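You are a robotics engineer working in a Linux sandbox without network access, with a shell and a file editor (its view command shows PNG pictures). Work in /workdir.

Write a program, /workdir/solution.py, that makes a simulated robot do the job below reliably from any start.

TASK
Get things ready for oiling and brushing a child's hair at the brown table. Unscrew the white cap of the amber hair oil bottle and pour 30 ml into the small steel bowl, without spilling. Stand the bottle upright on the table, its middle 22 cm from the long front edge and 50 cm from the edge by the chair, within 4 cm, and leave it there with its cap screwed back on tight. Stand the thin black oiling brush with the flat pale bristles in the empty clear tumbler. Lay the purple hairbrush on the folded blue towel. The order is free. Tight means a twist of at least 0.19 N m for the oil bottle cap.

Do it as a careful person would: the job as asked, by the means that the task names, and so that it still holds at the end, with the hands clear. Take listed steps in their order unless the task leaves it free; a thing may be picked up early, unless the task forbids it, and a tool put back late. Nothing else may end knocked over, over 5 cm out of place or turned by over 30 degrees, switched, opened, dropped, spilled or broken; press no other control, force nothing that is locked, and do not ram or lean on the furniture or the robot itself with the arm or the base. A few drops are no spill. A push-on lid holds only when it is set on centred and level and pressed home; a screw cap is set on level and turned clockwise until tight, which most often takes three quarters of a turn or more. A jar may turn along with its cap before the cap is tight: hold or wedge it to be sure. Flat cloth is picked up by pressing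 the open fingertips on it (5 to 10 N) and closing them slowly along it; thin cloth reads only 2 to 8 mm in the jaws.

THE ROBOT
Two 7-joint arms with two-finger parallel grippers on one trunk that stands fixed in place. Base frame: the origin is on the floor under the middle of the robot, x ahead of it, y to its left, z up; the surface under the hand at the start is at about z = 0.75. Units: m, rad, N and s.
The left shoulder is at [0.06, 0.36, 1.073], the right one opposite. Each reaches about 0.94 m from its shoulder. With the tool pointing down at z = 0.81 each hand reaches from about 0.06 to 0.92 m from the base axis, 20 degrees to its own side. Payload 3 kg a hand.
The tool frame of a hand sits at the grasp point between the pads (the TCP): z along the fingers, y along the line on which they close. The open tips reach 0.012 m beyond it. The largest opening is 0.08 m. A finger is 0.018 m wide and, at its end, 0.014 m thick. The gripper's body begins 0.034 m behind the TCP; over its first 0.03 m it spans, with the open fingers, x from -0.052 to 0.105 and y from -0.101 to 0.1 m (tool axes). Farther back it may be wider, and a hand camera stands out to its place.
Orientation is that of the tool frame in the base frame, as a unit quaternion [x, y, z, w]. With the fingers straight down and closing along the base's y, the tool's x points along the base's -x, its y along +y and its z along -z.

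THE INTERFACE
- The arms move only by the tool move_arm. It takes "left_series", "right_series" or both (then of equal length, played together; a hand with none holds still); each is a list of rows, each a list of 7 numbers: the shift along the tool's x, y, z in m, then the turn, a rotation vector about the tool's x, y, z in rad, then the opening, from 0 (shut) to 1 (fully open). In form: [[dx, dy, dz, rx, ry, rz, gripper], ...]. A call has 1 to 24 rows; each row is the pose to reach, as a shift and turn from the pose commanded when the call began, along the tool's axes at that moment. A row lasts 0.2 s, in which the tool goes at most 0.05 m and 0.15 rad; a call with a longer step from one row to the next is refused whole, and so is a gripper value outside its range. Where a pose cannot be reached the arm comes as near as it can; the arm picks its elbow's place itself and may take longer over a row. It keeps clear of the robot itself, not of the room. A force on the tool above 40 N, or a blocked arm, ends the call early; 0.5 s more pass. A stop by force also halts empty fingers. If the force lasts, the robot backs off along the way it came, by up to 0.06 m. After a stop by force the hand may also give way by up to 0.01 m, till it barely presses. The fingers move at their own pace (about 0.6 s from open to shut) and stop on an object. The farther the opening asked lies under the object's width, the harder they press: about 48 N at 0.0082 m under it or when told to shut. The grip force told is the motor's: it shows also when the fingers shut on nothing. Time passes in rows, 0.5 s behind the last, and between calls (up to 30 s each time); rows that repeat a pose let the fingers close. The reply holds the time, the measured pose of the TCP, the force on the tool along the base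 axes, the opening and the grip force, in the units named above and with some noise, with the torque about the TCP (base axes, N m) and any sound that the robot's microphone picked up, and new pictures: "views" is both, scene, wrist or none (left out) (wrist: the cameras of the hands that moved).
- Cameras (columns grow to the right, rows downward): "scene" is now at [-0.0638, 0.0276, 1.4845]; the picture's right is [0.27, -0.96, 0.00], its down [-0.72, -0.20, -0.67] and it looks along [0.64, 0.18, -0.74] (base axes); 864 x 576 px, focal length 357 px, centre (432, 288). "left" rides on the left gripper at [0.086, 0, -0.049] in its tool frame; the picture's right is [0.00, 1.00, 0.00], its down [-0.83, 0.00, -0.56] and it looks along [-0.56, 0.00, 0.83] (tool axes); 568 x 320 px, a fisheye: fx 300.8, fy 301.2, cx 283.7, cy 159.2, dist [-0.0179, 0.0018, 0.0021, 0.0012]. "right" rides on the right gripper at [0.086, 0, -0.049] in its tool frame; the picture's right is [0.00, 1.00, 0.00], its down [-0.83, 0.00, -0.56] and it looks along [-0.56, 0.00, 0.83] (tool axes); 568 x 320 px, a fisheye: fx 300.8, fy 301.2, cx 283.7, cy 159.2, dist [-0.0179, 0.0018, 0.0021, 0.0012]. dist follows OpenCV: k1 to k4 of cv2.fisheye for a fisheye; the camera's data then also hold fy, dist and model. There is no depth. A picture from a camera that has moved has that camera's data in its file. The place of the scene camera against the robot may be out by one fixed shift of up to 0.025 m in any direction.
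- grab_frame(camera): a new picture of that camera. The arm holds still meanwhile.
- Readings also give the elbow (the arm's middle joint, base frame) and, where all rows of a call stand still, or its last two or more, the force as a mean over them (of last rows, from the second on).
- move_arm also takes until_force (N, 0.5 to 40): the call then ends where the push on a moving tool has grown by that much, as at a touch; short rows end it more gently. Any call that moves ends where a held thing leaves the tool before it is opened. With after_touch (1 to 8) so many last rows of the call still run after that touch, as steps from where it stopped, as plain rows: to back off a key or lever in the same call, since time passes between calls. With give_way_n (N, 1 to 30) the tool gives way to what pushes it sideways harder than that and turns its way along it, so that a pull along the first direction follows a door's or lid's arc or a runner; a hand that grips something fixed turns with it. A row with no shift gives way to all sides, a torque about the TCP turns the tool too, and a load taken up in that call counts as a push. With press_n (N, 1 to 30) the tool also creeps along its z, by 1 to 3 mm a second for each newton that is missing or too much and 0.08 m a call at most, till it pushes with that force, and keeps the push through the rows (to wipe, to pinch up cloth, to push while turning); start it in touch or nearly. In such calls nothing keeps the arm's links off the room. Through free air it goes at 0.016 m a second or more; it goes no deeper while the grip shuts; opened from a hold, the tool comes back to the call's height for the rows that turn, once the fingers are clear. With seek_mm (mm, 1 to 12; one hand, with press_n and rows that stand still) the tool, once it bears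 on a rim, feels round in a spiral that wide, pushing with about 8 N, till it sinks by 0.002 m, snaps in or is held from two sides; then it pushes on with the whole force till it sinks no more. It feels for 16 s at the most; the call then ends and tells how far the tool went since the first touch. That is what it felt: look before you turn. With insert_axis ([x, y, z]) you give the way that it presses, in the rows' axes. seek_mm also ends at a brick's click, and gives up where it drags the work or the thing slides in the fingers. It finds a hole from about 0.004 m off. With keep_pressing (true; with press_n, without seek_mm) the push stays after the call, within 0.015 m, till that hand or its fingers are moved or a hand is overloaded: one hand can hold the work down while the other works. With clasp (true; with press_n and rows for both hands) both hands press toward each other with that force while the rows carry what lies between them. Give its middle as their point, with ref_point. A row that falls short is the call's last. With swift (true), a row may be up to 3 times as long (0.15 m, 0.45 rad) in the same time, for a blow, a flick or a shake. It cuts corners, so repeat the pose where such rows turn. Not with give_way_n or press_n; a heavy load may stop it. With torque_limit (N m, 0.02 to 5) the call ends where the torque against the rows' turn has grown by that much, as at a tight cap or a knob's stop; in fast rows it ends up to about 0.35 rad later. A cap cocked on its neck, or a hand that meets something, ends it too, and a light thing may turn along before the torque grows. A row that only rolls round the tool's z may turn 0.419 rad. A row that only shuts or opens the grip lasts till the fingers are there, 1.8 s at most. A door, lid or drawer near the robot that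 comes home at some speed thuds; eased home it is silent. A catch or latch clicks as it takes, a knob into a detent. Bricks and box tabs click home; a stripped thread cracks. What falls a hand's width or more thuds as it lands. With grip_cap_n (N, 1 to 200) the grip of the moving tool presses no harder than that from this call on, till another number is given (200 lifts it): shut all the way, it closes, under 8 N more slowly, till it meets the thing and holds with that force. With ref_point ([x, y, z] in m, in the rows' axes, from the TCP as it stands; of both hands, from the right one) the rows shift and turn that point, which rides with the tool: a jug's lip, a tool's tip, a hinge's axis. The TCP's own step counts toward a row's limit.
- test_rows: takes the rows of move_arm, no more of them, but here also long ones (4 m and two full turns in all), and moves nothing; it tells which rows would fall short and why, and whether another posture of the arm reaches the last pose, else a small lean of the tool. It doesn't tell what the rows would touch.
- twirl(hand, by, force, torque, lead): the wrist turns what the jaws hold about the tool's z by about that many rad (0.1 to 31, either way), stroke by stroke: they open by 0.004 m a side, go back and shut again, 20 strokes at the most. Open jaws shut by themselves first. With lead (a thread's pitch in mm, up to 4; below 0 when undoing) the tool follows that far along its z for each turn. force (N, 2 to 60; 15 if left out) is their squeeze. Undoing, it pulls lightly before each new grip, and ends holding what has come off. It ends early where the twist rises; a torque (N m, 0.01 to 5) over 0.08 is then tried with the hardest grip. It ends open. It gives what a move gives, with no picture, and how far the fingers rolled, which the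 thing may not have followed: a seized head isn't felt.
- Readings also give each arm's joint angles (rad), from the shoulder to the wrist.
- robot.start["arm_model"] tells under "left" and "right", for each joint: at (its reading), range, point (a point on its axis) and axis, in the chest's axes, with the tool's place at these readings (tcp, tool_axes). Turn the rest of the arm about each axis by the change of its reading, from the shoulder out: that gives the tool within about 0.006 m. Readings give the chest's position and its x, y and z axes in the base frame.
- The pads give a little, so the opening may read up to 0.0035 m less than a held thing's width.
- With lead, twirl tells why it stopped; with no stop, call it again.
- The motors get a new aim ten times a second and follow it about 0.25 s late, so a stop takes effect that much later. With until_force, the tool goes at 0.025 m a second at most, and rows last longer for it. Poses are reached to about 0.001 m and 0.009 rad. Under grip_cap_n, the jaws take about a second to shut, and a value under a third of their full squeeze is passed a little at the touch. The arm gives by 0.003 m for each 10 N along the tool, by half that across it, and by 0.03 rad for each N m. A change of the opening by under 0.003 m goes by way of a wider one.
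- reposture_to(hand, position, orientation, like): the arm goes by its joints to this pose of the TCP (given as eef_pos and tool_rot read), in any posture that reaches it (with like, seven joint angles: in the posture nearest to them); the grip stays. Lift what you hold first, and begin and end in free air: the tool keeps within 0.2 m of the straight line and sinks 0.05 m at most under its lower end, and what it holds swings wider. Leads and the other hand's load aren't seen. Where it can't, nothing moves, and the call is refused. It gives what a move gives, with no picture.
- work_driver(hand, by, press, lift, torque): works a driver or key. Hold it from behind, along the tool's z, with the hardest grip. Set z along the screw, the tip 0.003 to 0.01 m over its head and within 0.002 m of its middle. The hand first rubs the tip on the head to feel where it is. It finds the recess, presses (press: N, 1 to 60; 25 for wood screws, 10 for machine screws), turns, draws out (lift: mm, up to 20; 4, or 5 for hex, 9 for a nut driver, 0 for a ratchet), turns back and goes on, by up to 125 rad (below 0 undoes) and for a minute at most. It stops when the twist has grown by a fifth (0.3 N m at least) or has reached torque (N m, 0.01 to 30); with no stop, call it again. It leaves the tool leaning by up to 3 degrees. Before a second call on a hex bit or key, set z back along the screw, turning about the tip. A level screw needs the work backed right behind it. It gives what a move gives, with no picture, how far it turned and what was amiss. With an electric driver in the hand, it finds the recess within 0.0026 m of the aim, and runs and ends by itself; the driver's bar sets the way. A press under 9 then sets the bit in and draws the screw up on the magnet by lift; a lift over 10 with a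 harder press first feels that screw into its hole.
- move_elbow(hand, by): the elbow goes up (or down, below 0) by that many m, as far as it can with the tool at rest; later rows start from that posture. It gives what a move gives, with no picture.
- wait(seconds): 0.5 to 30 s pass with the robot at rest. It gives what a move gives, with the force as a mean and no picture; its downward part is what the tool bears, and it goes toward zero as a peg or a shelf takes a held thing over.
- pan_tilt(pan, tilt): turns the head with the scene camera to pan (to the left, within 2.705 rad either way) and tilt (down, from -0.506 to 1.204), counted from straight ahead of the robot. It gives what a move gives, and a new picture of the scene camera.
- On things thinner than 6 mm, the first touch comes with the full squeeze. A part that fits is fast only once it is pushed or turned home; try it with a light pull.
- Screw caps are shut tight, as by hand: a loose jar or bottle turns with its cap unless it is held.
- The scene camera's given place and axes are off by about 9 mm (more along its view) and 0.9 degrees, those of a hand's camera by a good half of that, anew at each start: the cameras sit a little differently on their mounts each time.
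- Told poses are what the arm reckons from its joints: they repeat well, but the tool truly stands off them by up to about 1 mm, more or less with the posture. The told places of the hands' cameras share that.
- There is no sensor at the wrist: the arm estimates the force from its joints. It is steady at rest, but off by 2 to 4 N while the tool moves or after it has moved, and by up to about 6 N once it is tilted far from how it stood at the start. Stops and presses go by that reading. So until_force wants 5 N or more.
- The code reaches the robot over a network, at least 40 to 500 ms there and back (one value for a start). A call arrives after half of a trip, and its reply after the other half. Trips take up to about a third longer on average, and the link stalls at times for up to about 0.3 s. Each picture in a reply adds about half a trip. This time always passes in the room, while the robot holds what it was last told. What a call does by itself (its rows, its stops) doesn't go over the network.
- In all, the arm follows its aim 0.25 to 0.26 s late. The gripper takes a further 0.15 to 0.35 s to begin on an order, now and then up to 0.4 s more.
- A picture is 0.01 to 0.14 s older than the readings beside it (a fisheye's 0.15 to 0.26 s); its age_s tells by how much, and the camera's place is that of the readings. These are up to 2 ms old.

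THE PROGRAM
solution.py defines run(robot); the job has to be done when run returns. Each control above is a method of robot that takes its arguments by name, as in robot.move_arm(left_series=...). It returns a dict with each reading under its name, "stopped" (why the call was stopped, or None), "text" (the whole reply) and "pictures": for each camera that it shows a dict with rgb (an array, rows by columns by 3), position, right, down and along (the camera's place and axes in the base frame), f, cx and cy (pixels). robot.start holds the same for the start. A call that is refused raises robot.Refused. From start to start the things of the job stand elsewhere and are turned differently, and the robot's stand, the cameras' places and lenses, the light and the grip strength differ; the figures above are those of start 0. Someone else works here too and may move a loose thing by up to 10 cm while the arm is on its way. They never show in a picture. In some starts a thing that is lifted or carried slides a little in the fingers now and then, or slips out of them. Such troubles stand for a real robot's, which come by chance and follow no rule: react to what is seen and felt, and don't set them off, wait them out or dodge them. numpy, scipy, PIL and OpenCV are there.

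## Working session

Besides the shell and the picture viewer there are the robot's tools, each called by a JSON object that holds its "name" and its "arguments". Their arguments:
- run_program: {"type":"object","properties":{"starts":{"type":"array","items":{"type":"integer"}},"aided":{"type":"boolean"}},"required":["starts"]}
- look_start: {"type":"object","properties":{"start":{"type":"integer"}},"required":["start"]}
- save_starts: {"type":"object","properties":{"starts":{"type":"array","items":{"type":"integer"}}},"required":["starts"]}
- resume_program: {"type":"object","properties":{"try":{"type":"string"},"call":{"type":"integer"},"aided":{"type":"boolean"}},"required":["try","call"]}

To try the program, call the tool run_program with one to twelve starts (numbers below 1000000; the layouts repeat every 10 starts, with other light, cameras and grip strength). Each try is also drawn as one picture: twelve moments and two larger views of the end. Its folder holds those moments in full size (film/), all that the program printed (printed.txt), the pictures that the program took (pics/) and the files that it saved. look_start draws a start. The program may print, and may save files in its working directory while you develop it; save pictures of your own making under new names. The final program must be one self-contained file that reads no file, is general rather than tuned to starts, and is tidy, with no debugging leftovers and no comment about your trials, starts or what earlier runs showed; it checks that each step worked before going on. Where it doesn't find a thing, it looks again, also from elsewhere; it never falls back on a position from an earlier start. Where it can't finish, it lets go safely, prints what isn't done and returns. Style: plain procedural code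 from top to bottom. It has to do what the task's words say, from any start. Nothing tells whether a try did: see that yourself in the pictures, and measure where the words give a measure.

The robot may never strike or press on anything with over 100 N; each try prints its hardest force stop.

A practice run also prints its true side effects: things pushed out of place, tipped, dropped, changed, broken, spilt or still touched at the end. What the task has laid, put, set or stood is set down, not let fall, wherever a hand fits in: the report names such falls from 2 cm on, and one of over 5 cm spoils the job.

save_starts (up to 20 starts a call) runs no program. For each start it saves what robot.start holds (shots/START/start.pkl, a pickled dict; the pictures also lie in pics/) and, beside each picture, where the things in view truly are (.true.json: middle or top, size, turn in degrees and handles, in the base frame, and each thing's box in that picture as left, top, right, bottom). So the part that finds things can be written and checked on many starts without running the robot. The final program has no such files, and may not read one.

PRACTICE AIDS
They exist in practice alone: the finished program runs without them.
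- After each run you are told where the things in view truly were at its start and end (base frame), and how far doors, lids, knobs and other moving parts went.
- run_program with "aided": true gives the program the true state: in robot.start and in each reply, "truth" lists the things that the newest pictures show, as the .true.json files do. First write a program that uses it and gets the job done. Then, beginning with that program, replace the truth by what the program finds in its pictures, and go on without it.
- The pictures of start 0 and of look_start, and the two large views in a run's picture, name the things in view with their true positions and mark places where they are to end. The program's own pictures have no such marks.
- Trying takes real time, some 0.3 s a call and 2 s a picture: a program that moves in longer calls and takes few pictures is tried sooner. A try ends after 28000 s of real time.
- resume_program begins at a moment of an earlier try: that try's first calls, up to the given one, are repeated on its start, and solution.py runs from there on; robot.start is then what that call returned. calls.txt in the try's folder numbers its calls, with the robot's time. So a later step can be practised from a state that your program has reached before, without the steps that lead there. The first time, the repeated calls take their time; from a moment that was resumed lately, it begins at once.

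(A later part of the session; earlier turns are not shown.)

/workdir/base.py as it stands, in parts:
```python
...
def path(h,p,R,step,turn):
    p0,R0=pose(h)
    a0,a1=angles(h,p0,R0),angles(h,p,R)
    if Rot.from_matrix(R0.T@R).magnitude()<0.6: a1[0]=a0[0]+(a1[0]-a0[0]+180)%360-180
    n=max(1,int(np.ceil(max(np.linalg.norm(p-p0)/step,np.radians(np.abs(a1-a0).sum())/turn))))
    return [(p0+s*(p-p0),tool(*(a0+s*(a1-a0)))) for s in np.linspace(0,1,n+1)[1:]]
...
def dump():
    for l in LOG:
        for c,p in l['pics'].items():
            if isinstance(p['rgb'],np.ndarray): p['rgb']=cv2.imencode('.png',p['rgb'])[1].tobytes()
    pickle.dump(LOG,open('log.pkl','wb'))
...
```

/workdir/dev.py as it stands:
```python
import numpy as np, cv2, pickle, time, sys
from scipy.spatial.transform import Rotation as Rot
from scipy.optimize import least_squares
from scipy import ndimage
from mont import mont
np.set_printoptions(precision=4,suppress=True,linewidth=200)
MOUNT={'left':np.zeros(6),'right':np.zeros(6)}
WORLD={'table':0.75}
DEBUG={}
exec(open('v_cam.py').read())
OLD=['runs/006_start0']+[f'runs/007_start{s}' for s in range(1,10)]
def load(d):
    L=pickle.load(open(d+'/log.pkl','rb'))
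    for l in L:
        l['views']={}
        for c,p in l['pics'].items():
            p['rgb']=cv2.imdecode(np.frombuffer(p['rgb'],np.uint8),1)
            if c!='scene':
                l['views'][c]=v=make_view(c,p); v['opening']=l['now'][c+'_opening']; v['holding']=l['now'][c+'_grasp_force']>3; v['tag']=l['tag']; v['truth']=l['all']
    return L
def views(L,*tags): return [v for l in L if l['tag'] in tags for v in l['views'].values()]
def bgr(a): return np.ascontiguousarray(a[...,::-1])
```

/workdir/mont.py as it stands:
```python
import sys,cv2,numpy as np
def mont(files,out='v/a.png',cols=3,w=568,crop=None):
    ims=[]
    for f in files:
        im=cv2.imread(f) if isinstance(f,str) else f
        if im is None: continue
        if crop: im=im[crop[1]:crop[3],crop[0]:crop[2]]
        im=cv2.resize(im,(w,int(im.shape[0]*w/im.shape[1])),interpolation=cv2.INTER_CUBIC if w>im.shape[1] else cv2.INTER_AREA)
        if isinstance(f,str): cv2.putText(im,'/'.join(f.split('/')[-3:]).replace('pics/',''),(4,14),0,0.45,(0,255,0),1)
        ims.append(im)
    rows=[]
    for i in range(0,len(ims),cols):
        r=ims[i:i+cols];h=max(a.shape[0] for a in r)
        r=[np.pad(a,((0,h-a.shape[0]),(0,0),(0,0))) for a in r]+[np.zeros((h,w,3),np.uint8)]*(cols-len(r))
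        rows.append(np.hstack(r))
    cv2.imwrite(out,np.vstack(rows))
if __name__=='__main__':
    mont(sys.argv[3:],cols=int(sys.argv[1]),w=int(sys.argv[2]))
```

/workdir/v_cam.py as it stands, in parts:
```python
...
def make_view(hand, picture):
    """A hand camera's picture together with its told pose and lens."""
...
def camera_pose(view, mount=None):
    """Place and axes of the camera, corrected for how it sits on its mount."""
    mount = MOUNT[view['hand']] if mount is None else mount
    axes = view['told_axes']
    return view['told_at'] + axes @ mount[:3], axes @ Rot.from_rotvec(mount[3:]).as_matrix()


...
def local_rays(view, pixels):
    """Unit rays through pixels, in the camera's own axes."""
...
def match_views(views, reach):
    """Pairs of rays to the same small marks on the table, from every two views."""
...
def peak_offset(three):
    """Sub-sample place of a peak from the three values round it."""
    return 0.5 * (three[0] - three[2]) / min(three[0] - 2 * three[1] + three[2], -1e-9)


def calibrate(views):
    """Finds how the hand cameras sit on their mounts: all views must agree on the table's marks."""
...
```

View /workdir/v/a.png

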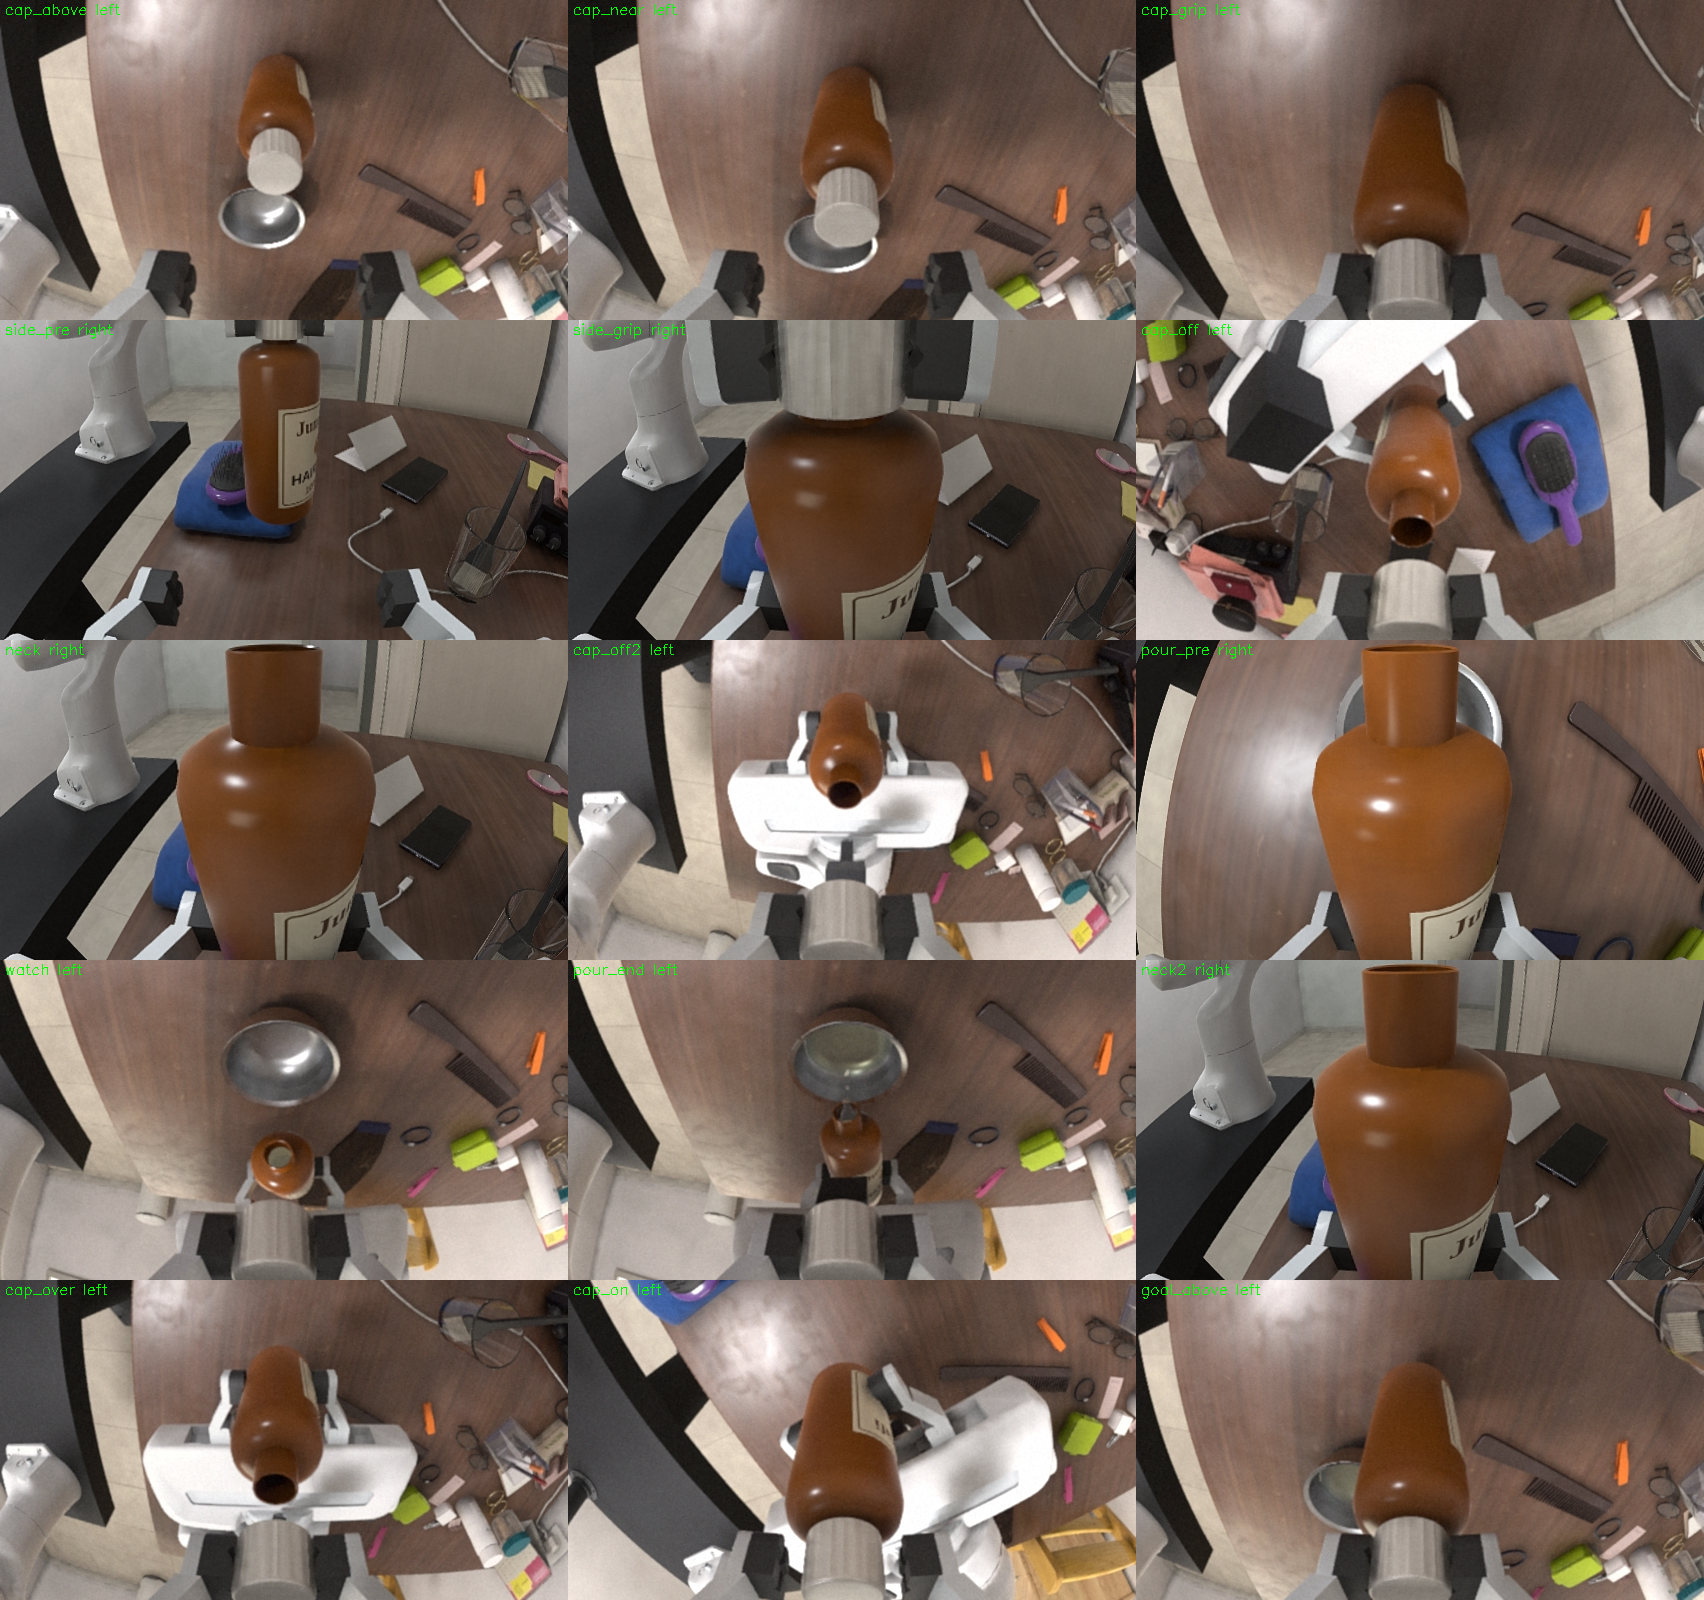

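```bash
cd /workdir; cat > t3.py <<'E'
from dev import *
ims=[]
for d in OLD[:4]:
    L=load(d)
    for v in views(L,'survey')[:2]:
        a=bgr(v['rgb'])[220:320]; ims.append(np.hstack([a[:,70:200],a[:,370:500]]))
        print(v['hand'],v['focal'],v['centre'],v['dist'],v['opening'])
mont(ims,cols=2,w=900)
E
python3 t3.py
```

```text
right [300.8 301.2] [283.7 159.2] [-0.0179  0.0018  0.0021  0.0012] 0.0799
left [300.8 301.2] [283.7 159.2] [-0.0179  0.0018  0.0021  0.0012] 0.0799
right [300.8 301.2] [283.7 159.2] [-0.0179  0.0018  0.0021  0.0012] 0.0799
left [300.8 301.2] [283.7 159.2] [-0.0179  0.0018  0.0021  0.0012] 0.0799
right [300.8 301.2] [283.7 159.2] [-0.0179  0.0018  0.0021  0.0012] 0.08
left [300.8 301.2] [283.7 159.2] [-0.0179  0.0018  0.0021  0.0012] 0.08
right [300.8 301.2] [283.7 159.2] [-0.0179  0.0018  0.0021  0.0012] 0.0801
left [300.8 301.2] [283.7 159.2] [-0.0179  0.0018  0.0021  0.0012] 0.0801
```

View /workdir/v/a.png

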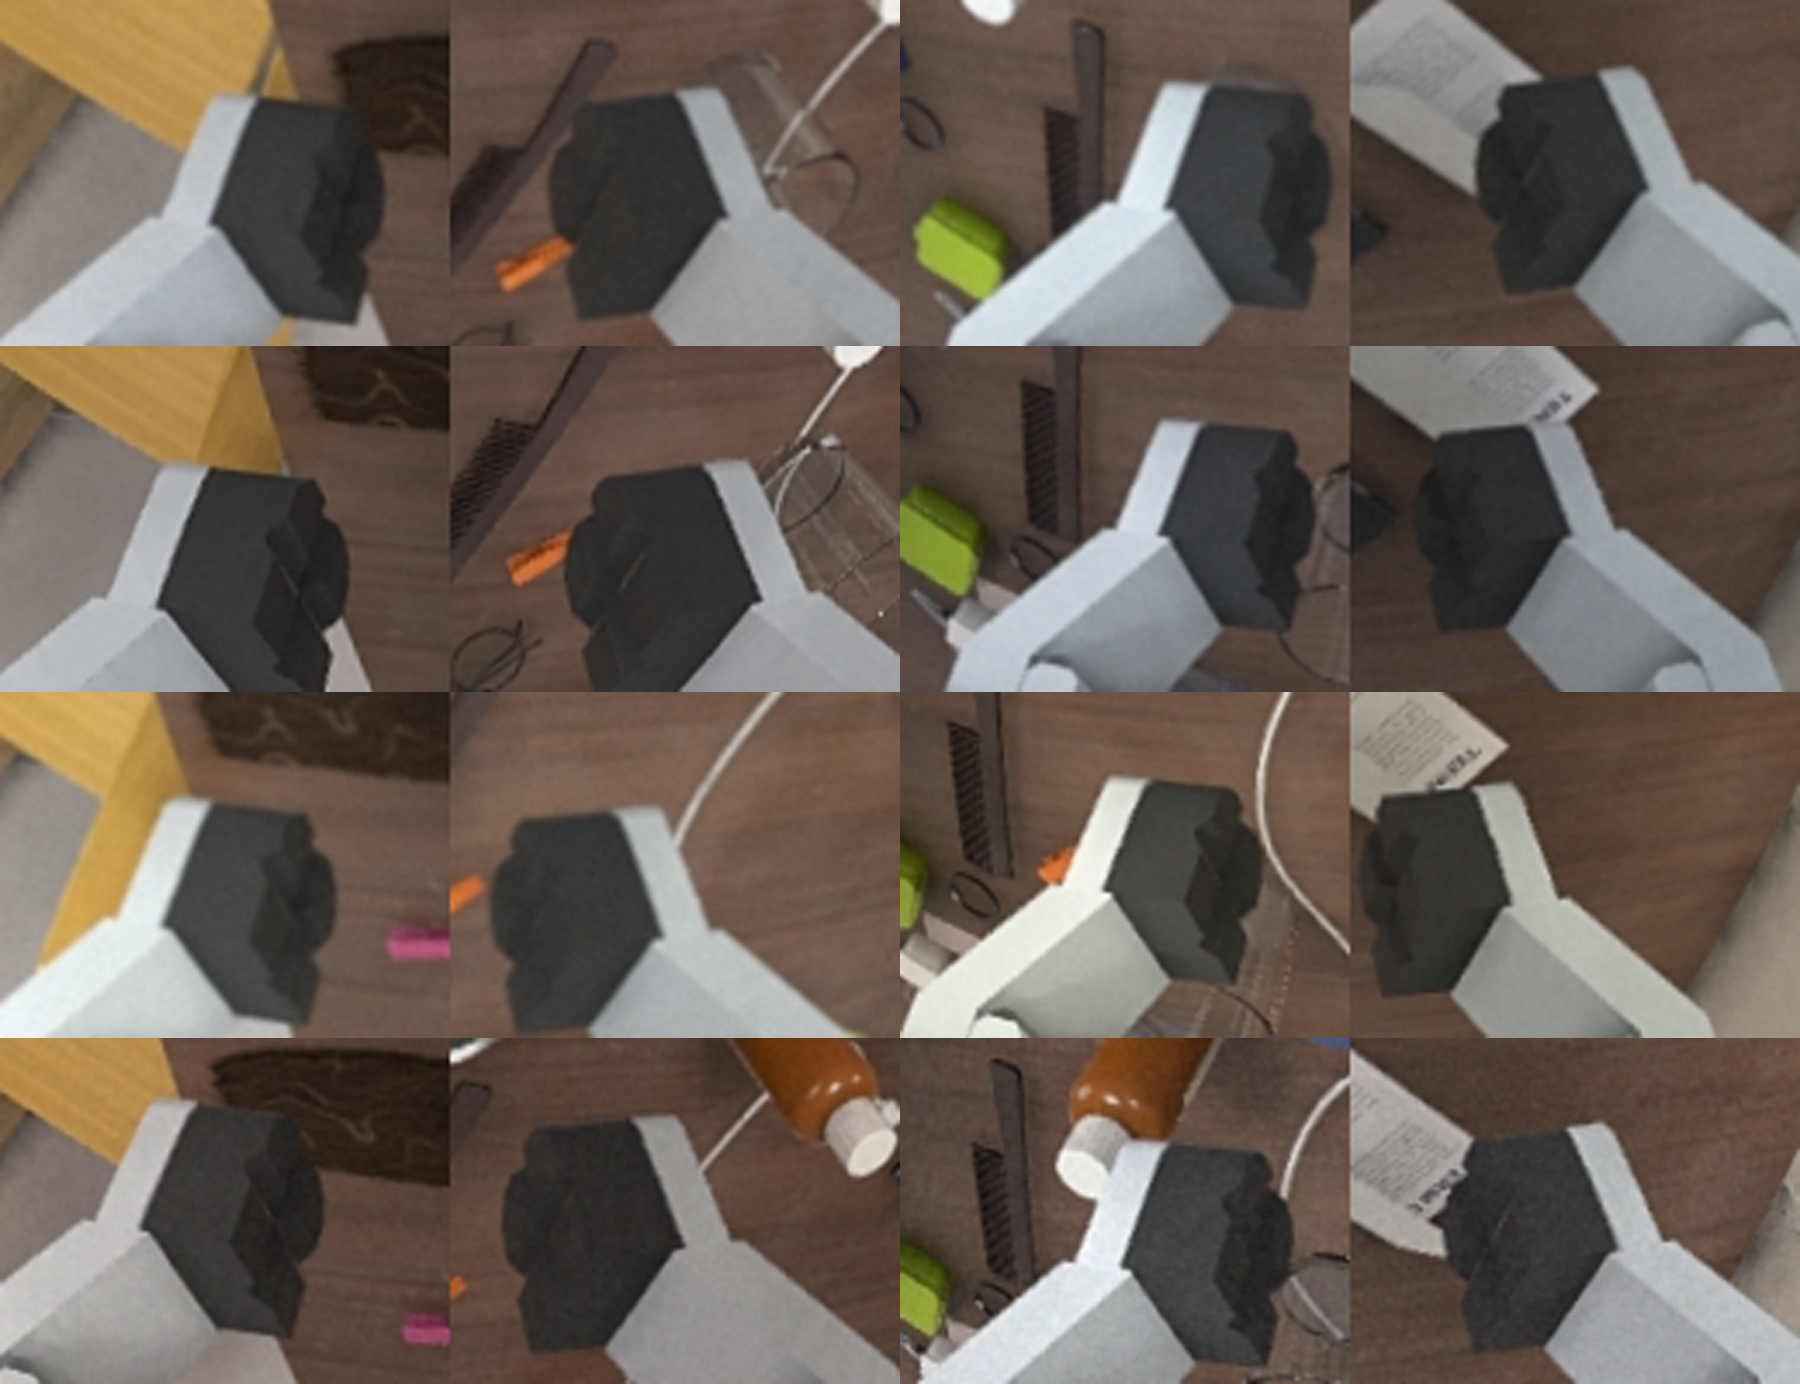

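```bash
cd /workdir; cat > t3.py <<'E'
from dev import *
def corner(view,side,guess,ang=(68,-54)):
    y,x=np.mgrid[-8:9,-8:9].astype(np.float32); x=x*-side; y=-y
    a,b=np.radians(ang)
    t=np.clip(0.5-np.minimum(x*np.sin(a)-y*np.cos(a),y*np.cos(b)-x*np.sin(b))/2,0,1).astype(np.float32)
    u,v=np.round(guess).astype(int)
    g=view['rgb'].mean(2).astype(np.float32)
    sub=g[v-38:v+39,u-42:u+43]
    s=cv2.matchTemplate(sub,t,cv2.TM_CCOEFF_NORMED)
    r,c=np.unravel_index(s[1:-1,1:-1].argmax(),(s.shape[0]-2,s.shape[1]-2)); r+=1;c+=1
    return np.array([u-34+c+peak_offset(s[r,c-1:c+2]),v-30+r+peak_offset(s[r-1:r+2,c])]),s[r,c]
if __name__=='__main__':
  P=[]
  for s in range(20):
    S=pickle.load(open(f'shots/{s}/start.pkl','rb'))
    for h in('left','right'):
        v=make_view(h,S['pictures'][h])
        a,sa=corner(v,-1,(125,282)); b,sb=corner(v,1,(442,282))
        P.append([*a,*b,sa,sb,*v['focal'],*v['centre']])
  P=np.array(P); print(np.round(P[:12],2)); print(P.mean(0),P.std(0),P.min(0),P.max(0))
  for d in OLD[:3]:
    L=load(d)
    for v in views(L,'survey','hb_above','cap_above','cap_grip','hb_grip'):
        if v['hand']!='left': continue
        k=283.7-(283.7-125)*(v['opening']/2+0.0105)/0.0505
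        a,sa=corner(v,-1,(k,282)); b,sb=corner(v,1,(567.4-k,282)); print(v['tag'],v['opening'],a,b,round(sa,2),round(sb,2))
E
python3 t3.py
```

```text
[[145.93 278.11 455.83 273.06   0.97   0.99 300.8  301.2  283.7  159.2 ]
 [130.08 282.54 449.39 280.68   0.98   0.98 300.8  301.2  283.7  159.2 ]
 [144.33 272.53 433.43 272.96   0.97   0.98 300.8  301.2  283.7  159.2 ]
 [114.7  292.86 459.15 291.36   0.97   0.98 300.8  301.2  283.7  159.2 ]
 [128.21 275.58 416.6  278.85   0.97   0.97 300.8  301.2  283.7  159.2 ]
 [116.22 285.47 430.99 288.4    0.98   0.99 300.8  301.2  283.7  159.2 ]
 [133.32 284.01 446.87 279.01   0.97   0.98 300.8  301.2  283.7  159.2 ]
 [110.2  273.3  436.91 278.11   0.98   0.98 300.8  301.2  283.7  159.2 ]
 [119.82 283.09 434.08 283.18   0.98   0.98 300.8  301.2  283.7  159.2 ]
 [131.36 273.32 443.43 269.48   0.98   0.98 300.8  301.2  283.7  159.2 ]
 [112.32 281.28 439.39 283.36   0.98   0.98 300.8  301.2  283.7  159.2 ]
 [139.31 277.87 419.1  279.36   0.98   0.98 300.8  301.2  283.7  159.2 ]]
[126.0115 281.0232 439.0197 282.1547   0.9742   0.9768 300.8    301.2    283.7    159.2   ] [10.96    8.9925 11.7383  9.8004  0.0151  0.0271  0.      0.      0.      0.    ] [106.8914 261.8306 416.5949 264.5433   0.8861   0.8102 300.8    301.2    283.7    159.2   ] [150.9056 301.1482 461.6551 310.4521   0.9873   0.9904 300.8    301.2    283.7    159.2   ]
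survey 0.0799 [145.9267 278.1231] [455.7949 273.232 ] 0.97 0.98
survey 0.0799 [145.9032 277.9747] [455.581 273.214] 0.97 0.98
survey 0.0799 [146.1193 277.7613] [456.1117 273.1754] 0.99 0.96
survey 0.0799 [146.0764 277.9327] [455.6718 273.0094] 0.99 0.99
survey 0.0799 [146.0017 278.0427] [455.7851 273.2762] 0.98 0.98
hb_above 0.0481 [193.0309 282.3376] [413.1508 278.1414] 0.97 0.97
hb_grip 0.027 [226.761  284.2573] [381.966  281.1645] 0.97 0.97
cap_above 0.056 [180.8555 281.5081] [424.6033 276.0845] 0.97 0.94
cap_grip 0.0239 [231.9766 284.1415] [377.4371 281.4567] 0.96 0.95
survey 0.0799 [144.3591 272.4889] [433.4621 273.0272] 0.96 0.97
survey 0.0799 [144.293  272.3586] [433.4125 272.8399] 0.95 0.98
survey 0.0799 [144.4384 272.2703] [433.803  272.7046] 0.98 0.97
survey 0.0799 [144.4055 272.5029] [433.4233 272.8235] 0.98 0.98
survey 0.0799 [144.3689 272.5469] [433.4759 272.8118] 0.97 0.97
hb_above 0.048 [187.1378 276.62  ] [391.3234 276.5124] 0.98 0.95
hb_grip 0.025 [220.6924 278.7149] [358.2421 278.3369] 0.96 0.95
cap_above 0.0557 [176.2493 275.5477] [402.2952 274.9226] 0.96 0.95
cap_grip 0.0242 [221.8575 278.9587] [357.3249 278.4581] 0.97 0.95
survey 0.08 [150.9669 280.2546] [416.6012 278.9922] 0.97 0.97
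survey 0.08 [128.0399 275.5377] [416.2302 278.9736] 0.95 0.98
survey 0.08 [128.136  275.4109] [416.4919 278.8102] 0.98 0.96
survey 0.08 [128.2167 275.4048] [416.4897 279.0315] 0.98 0.97
survey 0.08 [128.2444 275.5788] [416.6268 279.1465] 0.98 0.97
hb_above 0.048 [168.5904 280.1863] [372.3236 282.584 ] 0.96 0.95
hb_grip 0.027 [197.7298 282.4678] [341.5927 282.8433] 0.96 0.95
cap_above 0.0558 [158.0874 278.9877] [383.7713 281.4558] 0.97 0.96
cap_grip 0.0239 [202.3679 282.4735] [336.3424 284.2717] 0.96 0.94
```

```bash
cd /workdir; cat > t4.py <<'E'
from dev import *
from t3 import corner
import os
D=[]
if not os.path.exists('v/cal.pkl'):
  for d in OLD:
    L=load(d); MOUNT['left']=np.zeros(6);MOUNT['right']=np.zeros(6)
    vs=views(L,'survey','hb_above','hb_done','ob_above','ob_done','cap_above','goal_done','cap_near')
    calibrate(vs); index,rays=match_views(vs,4)
    F=[]
    for h in('left','right'):
        sv=[v for v in views(L,'survey') if v['hand']==h]
        m=dict(sv[0],rgb=np.median([v['rgb'] for v in sv],0))
        for v in [m]+[v for v in views(L,'hb_above','cap_above','ob_above') if v['hand']==h]:
            k=283.7-(283.7-125)*(v['opening']/2+0.015)/0.055
            for side in(-1,1):
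                a,s=corner(v,side,(k if side<0 else 567.4-k,282))
                if s>0.9: F.append((h=='right',side,v['opening'],*local_rays(v,a)))
    for v in vs: v.pop('rgb')
    D.append((vs,index,rays,np.array(F),np.r_[MOUNT['left'],MOUNT['right']]))
  pickle.dump(D,open('v/cal.pkl','wb'))
D=pickle.load(open('v/cal.pkl','rb'))
CAM=np.array([0.086,0,-0.049]); 
S=pickle.load(open('shots/0/start.pkl','rb')); p=S['pictures']['left']; R=Rot.from_quat(S['left_tool_rot']).as_matrix()
v=make_view('left',p); AX=R.T@v['told_axes']; CAM=R.T@(v['told_at']-S['left_eef_pos']); print(CAM,AX)
def misfit(x,X,vs,index,rays,F):
    poses = [camera_pose(view, x[:6] if view['hand'] == 'left' else x[6:]) for view in vs]
    at, axes = np.array([p[0] for p in poses])[index], np.array([p[1] for p in poses])[index]
    ways = np.einsum('nsij,nsj->nsi', axes, rays)
    slope = ways[..., :2] / ways[..., 2:]
    spots = at[..., :2] + slope * (WORLD['table'] - at[..., 2:])
    gap, parallax = spots[:, 0] - spots[:, 1], slope[:, 0] - slope[:, 1]
    size = np.linalg.norm(parallax, axis=1) + 1e-9
    across = (gap[:, 0] * parallax[:, 1] - gap[:, 1] * parallax[:, 0]) / size
    along = (gap * parallax).sum(1) / size + 0.003 * size
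    m=x.reshape(2,6)[F[:,0].astype(int)]
    P=np.c_[np.full(len(F),X[0]),F[:,1]*(F[:,2]/2+X[1]),np.full(len(F),X[2])]
    loc=Rot.from_rotvec(m[:,3:]).inv().apply((P-CAM)@AX-m[:,:3]); loc/=np.linalg.norm(loc,axis=1)[:,None]
    return np.r_[across/0.0006,along/np.hypot(0.0006,0.012*size)],(loc-F[:,3:])[:,:2].ravel()*300,x / np.tile([0.01] * 3 + [0.02] * 3, 2)
def f(z):
    o=[]
    for k,(vs,index,rays,F,x0) in enumerate(D):
        a,b,c=misfit(z[3+12*k:15+12*k],z[:3],vs,index,rays,F)
        o+=[a/np.sqrt(np.sqrt(1+a*a/2))*0.3 if 0 else np.sign(a)*np.sqrt(np.log1p(a*a))*0.3,np.sign(b)*np.sqrt(np.log1p(b*b))/0.2,c]
    return np.concatenate(o)
from scipy.sparse import lil_matrix
z=np.r_[0.009,0.015,-0.005,np.concatenate([d[4] for d in D])]
n=[2*len(d[1])+2*len(d[3])+12 for d in D]; sp=lil_matrix((sum(n),len(z)));sp[:,:3]=1
for k in range(10): sp[sum(n[:k]):sum(n[:k+1]),3+12*k:15+12*k]=1
r=least_squares(f,z,jac_sparsity=sp,x_scale=0.005,max_nfev=40,tr_options=dict(atol=1e-10,btol=1e-10));z=r.x
print(z[:3]*1000,r.cost)
for k,d in enumerate(D):
    a,b,c=misfit(z[3+12*k:15+12*k],z[:3],*d[:4]); a0=misfit(d[4],z[:3],*d[:4])[0]
    print(np.round(z[3+12*k:15+12*k]*1000,1),len(d[1]),np.round([np.median(np.abs(a[:len(d[1])]))*.6,np.median(np.abs(a0[:len(d[1])]))*.6,np.median(np.abs(b))],2)); print('   ',np.round(d[4]*1000,1))
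print(np.round(z[3:].reshape(-1,6).mean(0)*1000,1),np.round(z[3:].reshape(-1,6).std(0)*1000,1))
E
time python3 t4.py
```

```text
[ 0.086  -0.0009 -0.0488] [[ 0.0006 -0.8277 -0.5612]
 [ 1.      0.0011 -0.0006]
 [ 0.0011 -0.5612  0.8277]]
[ 8.9972  9.8458 -4.0607] 3344.5338191755195
[ -5.    1.3  -1.9  -2.   -5.8   1.9  -0.5  -0.1   2.  -10.1  -6.    2.3] 3361 [1.06 1.03 0.32]
    [-4.7  2.9 -2.9 -0.1 -6.8  0.2 -2.5  0.5  1.8 -9.2 -1.5  3.5]
[-0.4 -0.1 -9.7  1.5 -8.7 -3.3 -0.8 -0.2 10.2 -9.7  3.7 -4. ] 2864 [1.15 1.18 0.19]
    [ -2.2  -0.8 -11.2  -2.7  -5.7  -3.7  -0.1   0.7   8.8  -8.9   2.5  -7.8]
[ 6.7 -2.6 -9.  -7.6 -9.3  2.4  3.3 -2.3  1.  -8.2 11.5 -5.7] 4799 [1.06 1.05 0.14]
    [ 6.6 -3.1 -8.8 -8.3 -9.3  2.2  4.4  0.2  2.2 -1.4 10.3 -9.5]
[ -0.6  -0.2  -0.5  -0.6  -3.3  13.6   3.2   2.8   3.4  -6.    9.5 -12. ] 2347 [0.94 0.82 0.16]
    [ -1.6   1.5  -1.4   3.   -0.9  13.1   1.9   0.7   3.9 -11.3  12.9 -18.1]
[ 3.8 -0.5  0.  -1.5  0.4  8.9  0.1  2.9 -1.7 -1.  -1.9  9.6] 5046 [0.83 0.81 0.21]
    [ 3.2  0.  -0.1 -0.2  1.5  8.7 -0.4  3.2 -1.9 -0.3 -0.9  9.5]
[  4.5   0.3   4.3 -12.2  -4.9   3.3   2.7  -3.6 -12.6   0.4  -1.1  -3.5] 3908 [0.93 0.84 0.21]
    [  2.6  -0.8   4.4 -14.   -1.4   3.8   2.   -5.  -11.4  -2.1   0.6  -4.2]
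[  2.5   0.9   6.   -1.3   7.1   1.8   6.    2.   -1.  -10.4   1.9   3.7] 3034 [1.44 1.28 0.17]
    [  1.7  -1.3   6.8  -5.1   8.8   0.9   5.4  -3.7   0.7 -21.1   2.8  -4.1]
[  1.6  -3.9  -1.2  -7.3  -9.3  11.9   1.8   5.5   3.7 -11.3  -4.7   8.6] 3930 [0.98 0.92 0.2 ]
    [ 0.7 -3.7 -2.1 -7.3 -7.7 11.6 -0.2  6.5  2.8 -9.4 -0.4  8.3]
[  1.   -1.    6.1  -7.9 -10.    4.8   1.7   0.3  -4.  -23.2   8.5  13.2] 5093 [1.14 1.13 0.14]
    [ -0.4  -3.2   6.6 -12.2  -7.1   5.6   3.2  -1.5  -4.1 -27.4   5.6  10.8]
[-0.8 -2.6  6.  -7.8 -7.5 -1.1 -0.6  0.8 -2.7  3.2 -3.  -7.4] 3647 [0.93 0.84 0.12]
    [ -2.   -1.6   7.   -4.   -4.8  -1.1  -2.1  -3.2  -4.2  -7.2   0.9 -11.1]
[ 1.5 -0.  -0.1 -6.2 -1.6  2.5] [2.7 2.3 5.6 6.  6.5 6.9]
real	3m55.470s
user	4m4.190s
sys	0m2.286s
```

```bash
cd /workdir; cat > t5.py <<'E'
from dev import *
D=pickle.load(open('v/cal.pkl','rb'))
S=pickle.load(open('shots/0/start.pkl','rb'))
for h in('left','right'):
  for s in(0,1,2,3):
    S=pickle.load(open(f'shots/{s}/start.pkl','rb')); p=S['pictures'][h]; R=Rot.from_quat(S[h+'_tool_rot']).as_matrix(); v=make_view(h,p)
    print(h,s,R.T@(v['told_at']-S[h+'_eef_pos']),(R.T@v['told_axes']).ravel(), S['pictures']['scene']['f'])
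for k in (4,6):
  vs,index,rays,F,x0=D[k]
  rays=rays/np.linalg.norm(rays,axis=-1,keepdims=True)
  hand=np.array([v['hand']=='right' for v in vs]).astype(int)
  def res(x,dv,lens):
    poses = [camera_pose(view, x[:6] if view['hand'] == 'left' else x[6:]) for view in vs]
    at=np.array([p[0] for p in poses])+dv[:,:3]; axes=Rot.from_rotvec(dv[:,3:]).as_matrix()@np.array([p[1] for p in poses])
    at,axes=at[index],axes[index]
    th=np.arccos(rays[...,2]); l=lens[hand[index]]
    th2=th*(1+l[...,0]+l[...,1]*th*th)
    r=np.concatenate([rays[...,:2]*(np.sin(th2)/np.sin(th))[...,None],np.cos(th2)[...,None]],-1)
    ways = np.einsum('nsij,nsj->nsi', axes, r)
    slope = ways[..., :2] / ways[..., 2:]
    spots = at[..., :2] + slope * (WORLD['table'] - at[..., 2:])
    gap, parallax = spots[:, 0] - spots[:, 1], slope[:, 0] - slope[:, 1]
    size = np.linalg.norm(parallax, axis=1) + 1e-9
    return (gap[:, 0] * parallax[:, 1] - gap[:, 1] * parallax[:, 0]) / size,(gap * parallax).sum(1) / size,size,spots
  n=len(vs)
  for mode in('base','lens','pose'):
    def un(z): return z[:12],(z[12:].reshape(-1,6) if mode=='pose' else np.zeros((n,6))),(z[12:].reshape(2,2) if mode=='lens' else np.zeros((2,2)))
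    def f(z):
        a,b,s,_=res(*un(z)); return np.r_[a/0.0006,(b+0.003*s)/np.hypot(0.0006,0.012*s),z[:12]/0.01,z[12:]/(0.002 if mode=='pose' else 0.05)]
    r=least_squares(f,np.r_[x0,np.zeros({'base':0,'lens':4,'pose':6*n}[mode])],loss='cauchy',x_scale=0.005,max_nfev=15)
    a,b,s,spots=res(*un(r.x)); print(mode,np.percentile(np.abs(a),[25,50,75,90])*1000,np.round(r.x[:16]*1000,1), np.percentile(-b/s,[10,25,50,75,90])*1000)
    if mode=='pose': print(np.round(r.x[12:].reshape(-1,6)*1000,1))
  im=np.full((600,1100,3),255,np.uint8)
  for p,e in zip(spots[:,0],a): cv2.circle(im,(int((0.55-p[1])*1000)+np.random.randint(-3,3),int((0.9-p[0])*1000)+np.random.randint(-3,3)),1,(0,160,0) if abs(e)<0.0005 else (0,0,255) if abs(e)>0.0012 else (200,200,0),-1)
  cv2.imwrite('v/a.png',im)
E
time python3 t5.py
```

```text
left 0 [ 0.086  -0.0009 -0.0488] [ 0.0006 -0.8277 -0.5612  1.      0.0011 -0.0006  0.0011 -0.5612  0.8277] 357.3
left 1 [ 0.0858  0.0011 -0.0488] [-0.0006 -0.8261 -0.5635  1.     -0.     -0.001   0.0008 -0.5635  0.8261] 355.8
left 2 [ 0.086  -0.0008 -0.0487] [-0.0011 -0.8269 -0.5624  1.     -0.0013 -0.     -0.0007 -0.5624  0.8269] 356.1
left 3 [ 0.0859 -0.0006 -0.0487] [ 0.0007 -0.8268 -0.5625  1.      0.0003  0.0007 -0.0004 -0.5625  0.8268] 366.1
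right 0 [ 0.0856 -0.0006 -0.0491] [ 0.0007 -0.8274 -0.5616  1.      0.0011 -0.0004  0.001  -0.5616  0.8274] 357.3
right 1 [ 0.0866  0.0009 -0.0487] [ 0.0006 -0.826  -0.5636  1.      0.001  -0.0004  0.0009 -0.5636  0.826 ] 355.8
right 2 [ 0.0855 -0.0001 -0.0491] [-0.0007 -0.8277 -0.5612  1.     -0.0008  0.     -0.0005 -0.5612  0.8277] 356.1
right 3 [ 0.0854 -0.0003 -0.049 ] [ 0.0022 -0.8267 -0.5626  1.      0.001   0.0024 -0.0014 -0.5626  0.8267] 366.1
base [0.31   0.8084 1.6294 3.0077] [ 3.2  0.  -0.2 -0.4  1.6  8.7 -0.7  3.3 -1.7  0.1 -0.2  9.6] [-2.1977  0.1668  2.0345  3.9173  6.6433]
lens [0.3045 0.8046 1.6048 2.9947] [ 3.3 -0.1 -0.1 -0.9  1.3  8.7 -0.7  3.2 -0.9 -0.2 -0.2  9.5 -0.4  2.   1.5  0.9] [-2.2041  0.2827  2.1587  4.0695  6.7285]
pose [0.1087 0.2536 0.5591 1.1687] [  4.2  -1.3 138.5   1.6   0.8   7.   -4.7  21.8 157.3   4.4  -2.2  12.    6.1  98.8 -20.2  -2.1] [1.2854 2.1089 2.9101 4.0171 4.9109]
[[   6.1   98.8  -20.2   -2.1   -6.    -0.1]
 [  32.3 -120.2  -29.4   -1.4    0.4   -0.2]
 [   0.2   91.3   -9.6   -0.8    2.9   -1.6]
 [   2.4 -135.6  -23.7   -2.1    0.6   -1.2]
 [  24.5   50.8  -12.     0.2   -0.3    5.2]
 [ -25.9 -102.2  -19.8   -1.3   -0.9    3. ]
 [ -57.3   12.5  -39.3    1.     1.3   -0.2]
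 [ -63.5  -50.7  -36.5   -0.9   -0.4   -0.6]
 [  -0.4  134.4   -1.1   -0.2    2.3    2.1]
 [ -67.1  -93.4  -19.7    1.4    1.4   -1.4]
 [  54.6   43.7   19.7   -1.4    0.     0.1]
 [  37.5  -79.5   -0.6   -0.7    4.2    0.9]
 [  36.9   19.5   23.8    1.    -0.     3.3]
 [-108.9  -98.9   13.4    0.8    0.8   -0.4]
 [   0.6    9.    15.9    3.6    0.7    0.4]
 [   0.8    9.    28.3    3.5   -0.6    0.4]
 [  -5.1    0.7   -6.5    0.3   -0.1   -0.2]]
base [0.5072 1.2497 2.2765 3.4987] [  1.3  -1.6   6.5  -6.5   9.6   1.7   6.6  -3.7   1.4 -20.2  -0.1  -4. ] [-3.7263 -1.2803  0.7733  3.3678  7.3907]
lens [0.5004 1.2518 2.2912 3.4766] [  1.5  -1.6   5.   -6.8   9.2   1.2   5.8  -3.5  -1.8 -20.2   1.5  -3.2  -4.1   2.2  -8.6   7.1] [-3.2532 -1.0243  0.9685  3.6426  7.7476]
pose [0.1588 0.3771 0.806  1.5815] [  4.    7.7  66.6   2.   10.5   0.1   9.3  -9.7  57.4 -10.3   5.1   1.9  22.7  26.4  -0.2   0.3] [0.7242 1.6828 2.7029 4.2139 6.373 ]
[[ 22.7  26.4  -0.2   0.3  -6.4   0.4]
 [  4.1 -56.1  -5.2   6.6   0.1   5.9]
 [  6.3  53.4  -2.8   1.1  -0.  -24.3]
 [ -0.1 -49.   -2.5   0.5   1.3   2.1]
 [ -3.1  29.5  -0.8  -0.    0.2   0.6]
 [  0.4 -40.7  -2.3   6.9   0.4   6. ]
 [ -6.2   9.1  -2.2  -1.6   2.2  -3.8]
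 [-31.1 -17.1 -12.7   0.3  -1.7  -2. ]
 [ -0.1  30.4  -0.   -8.1  -0.2  16.7]
 [-33.2 -45.6  -3.1   1.3   2.5  -0.2]
 [ 21.7  35.7  10.2  -0.    2.7  -3.4]
 [ 14.8 -41.4   3.2  -1.2  -9.   -0.5]
 [  0.8  59.4  22.2   7.8 -11.6  -3.6]
 [-53.7 -63.3 -23.4  -0.8  -0.3   0.9]
 [  0.7  -0.    9.8   6.2  -0.5   2.1]
 [  0.3   0.   14.5   5.3   1.9   4.6]
 [-12.6  13.8   0.4  -2.7  -6.1  -1.1]]
real	0m9.700s
user	0m17.223s
sys	0m0.130s
```

```bash
cd /workdir; cat > t6.py <<'E'
from dev import *
for k in(4,6):
  L=load(OLD[k])
  for h in('left','right'):
    for l in L[:24]:
        if h in l['views']:
            v=l['views'][h]; R=Rot.from_quat(l['now'][h+'_tool_rot']).as_matrix()
            A=R.T@v['told_axes']; N=np.array([[0,-0.827,-0.5622],[1,0,0],[0,-0.5622,0.827]])
            print(h,l['tag'].ljust(9),np.round(R.T@(v['told_at']-l['now'][h+'_eef_pos'])*1000,1),np.round(Rot.from_matrix(N.T@A).as_rotvec()*1000,1),np.round(v['told_at'],4))
E
time python3 t6.py | head -60
```

```text
left start     [ 85.7  -0.8 -48.7] [ 0.3  0.8 -0.2] [0.3797 0.2388 1.1714]
left survey    [ 85.6  -0.9 -49. ] [1.  1.1 0. ] [0.3246 0.2489 1.1232]
left survey    [ 85.3   0.  -48.8] [-0.  -1.  -0.5] [0.5201 0.3636 1.1257]
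left survey    [ 86.3   0.7 -48.3] [-2.  -1.1  0.8] [0.69   0.2312 1.1095]
left survey    [ 85.4  -0.  -48.4] [ 0.4 -0.2  0.9] [0.5177 0.2722 1.0542]
left survey    [ 86.   -0.9 -48.9] [0.3 1.  0.7] [0.5438 0.1314 1.0863]
left hb_above  [ 85.3   0.5 -48.6] [ 1.4 -0.5  1. ] [0.39   0.0483 0.9781]
left hb_grip   [ 85.4   0.  -48.7] [ 0.9 -0.1  0.8] [0.3899 0.0492 0.8121]
left hb_lift   [ 85.2   0.6 -48.6] [-0.3 -1.   0.9] [0.389  0.047  0.9924]
left hb_carry  [ 85.2   0.1 -48.5] [ 1.2  0.2 -0.5] [0.4417 0.335  0.9895]
left hb_down   [ 85.3   0.2 -48.5] [1.1 0.3 0.7] [0.44   0.335  0.8678]
left hb_done   [ 85.4   0.  -48.6] [ 1.1 -1.7 -1.1] [0.439  0.3357 1.0277]
left cap_above [ 85.1  -0.1 -48.7] [-0.  -2.1 -0.1] [0.4924 0.1241 0.988 ]
left cap_near  [ 85.5  -0.  -48.3] [ 0.5 -0.9 -2.5] [0.4915 0.124  0.959 ]
left cap_grip  [ 85.3   0.1 -48.9] [ 1.7 -1.4  0.4] [0.4925 0.1241 0.9209]
right start     [ 85.1   0.  -49. ] [0.7 0.5 1. ] [ 0.5078 -0.2522  1.1487]
right survey    [ 85.5  -0.1 -49.3] [ 1.3  1.3 -0.8] [ 0.3235 -0.2498  1.1221]
right survey    [ 86.2  -0.3 -49. ] [-1.5 -0.   1.1] [ 0.5219 -0.3832  1.1249]
right survey    [ 86.6  -0.4 -48.6] [-0.6 -0.1 -1.7] [ 0.6522 -0.2268  1.1029]
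right survey    [ 85.8  -0.6 -48.8] [-0.7  0.7  1.4] [ 0.4598 -0.2941  1.0547]
right survey    [ 85.9   0.3 -49.2] [ 1.1 -0.6 -0.9] [ 0.4992 -0.2198  1.1067]
right ob_above  [ 85.9  -0.8 -48.8] [ 0.3 -0.7  0.2] [ 0.3826 -0.3631  0.9335]
right ob_grip   [ 85.8  -0.8 -48.8] [-0.4  1.6  0.6] [ 0.3826 -0.3625  0.7976]
right ob_lift   [ 85.2  -0.7 -48.6] [-0.9  1.7  1.1] [ 0.3821 -0.3631  1.0377]
right ob_carry  [ 85.9   0.6 -49.1] [-0.3  0.4  1.7] [0.6875 0.0437 1.1369]
right ob_down   [ 86.    0.7 -49.1] [ 1.  -1.1  0.6] [0.8001 0.1133 1.0357]
right ob_done   [ 85.5   0.9 -49.2] [ 0.3 -0.6  2.1] [0.8016 0.0501 1.065 ]
left start     [ 86.8  -0.3 -48.8] [ 1.8 -0.1  0.4] [0.473  0.2798 1.205 ]
left survey    [ 87.   -0.4 -48.4] [2.9 0.6 1. ] [0.3226 0.2493 1.1228]
left survey    [ 85.7  -0.9 -48.8] [ 0.4 -2.6  0.6] [0.5199 0.3635 1.1247]
left survey    [ 85.   -0.1 -49. ] [-1.4 -0.7 -0.5] [0.6876 0.2316 1.1098]
left survey    [ 86.3  -0.7 -49. ] [ 1.6 -2.6  1. ] [0.5176 0.2731 1.0548]
left survey    [ 87.    0.  -48.5] [1.1 0.2 1.4] [0.5432 0.1319 1.0871]
left hb_above  [ 85.7  -0.9 -48.4] [ 1.2 -2.3 -0.9] [ 0.3752 -0.0172  0.9794]
left hb_grip   [ 85.8  -1.  -48.5] [-0.2 -1.4 -0.3] [ 0.3748 -0.017   0.8284]
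left hb_lift   [ 85.7  -1.3 -48.9] [ 2.  -1.  -0.4] [ 0.375  -0.0183  0.9926]
left hb_carry  [ 85.2  -0.6 -48.6] [ 0.6 -1.   0. ] [0.4961 0.4341 0.9897]
left hb_down   [ 85.4  -0.6 -48.8] [-1.2 -1.9  0.5] [0.4957 0.4331 0.867 ]
left hb_done   [ 85.3  -0.5 -48.6] [-1.1 -1.9 -0.3] [0.4951 0.4333 1.0264]
left cap_above [ 85.8  -0.9 -48.5] [ 0.9 -1.2  0.2] [0.4761 0.1716 0.9882]
left cap_near  [ 85.8  -0.7 -48.6] [ 0.3 -1.2  0. ] [0.4765 0.1718 0.9589]
left cap_grip  [ 85.9  -0.9 -48.7] [-0.3 -1.8 -0.5] [0.4761 0.1724 0.9213]
right start     [ 86.1  -0.7 -49. ] [ 1.1 -0.3  1.1] [ 0.4915 -0.2795  1.2053]
right survey    [ 86.4  -0.7 -49. ] [0.3 1.  1.3] [ 0.3233 -0.2505  1.1229]
right survey    [ 86.7   0.1 -48.7] [-0.5  0.9  1. ] [ 0.5205 -0.3845  1.1245]
right survey    [ 85.9   0.6 -49. ] [-1.3 -0.3  0.6] [ 0.652  -0.2261  1.1033]
right survey    [ 86.4  -0.6 -49.4] [0.7 0.7 2.8] [ 0.4584 -0.2939  1.0541]
right survey    [ 85.2  -0.4 -49.3] [1.5 0.1 1.3] [ 0.4993 -0.2205  1.1054]
right ob_above  [ 86.    0.6 -49.1] [-2.7  0.1  0.1] [ 0.5196 -0.3804  0.9807]
right ob_grip   [ 86.1   0.8 -48.9] [-1.1 -0.   0.1] [ 0.5199 -0.379   0.8458]
right ob_lift   [ 86.3   0.5 -48.6] [-3.6 -0.9  1.3] [ 0.5175 -0.3801  1.0864]
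right ob_carry  [ 86.5  -0.3 -49.1] [ 0.4 -1.   1.7] [0.759  0.0905 1.0211]
right ob_down   [ 86.4  -0.5 -49.3] [-1.1 -1.6  2.4] [0.7604 0.1001 0.9644]
right ob_done   [ 86.2  -0.2 -49.5] [ 0.6 -0.6  0.8] [0.7297 0.0552 1.0087]
real	0m0.668s
user	0m0.803s
sys	0m0.068s
```

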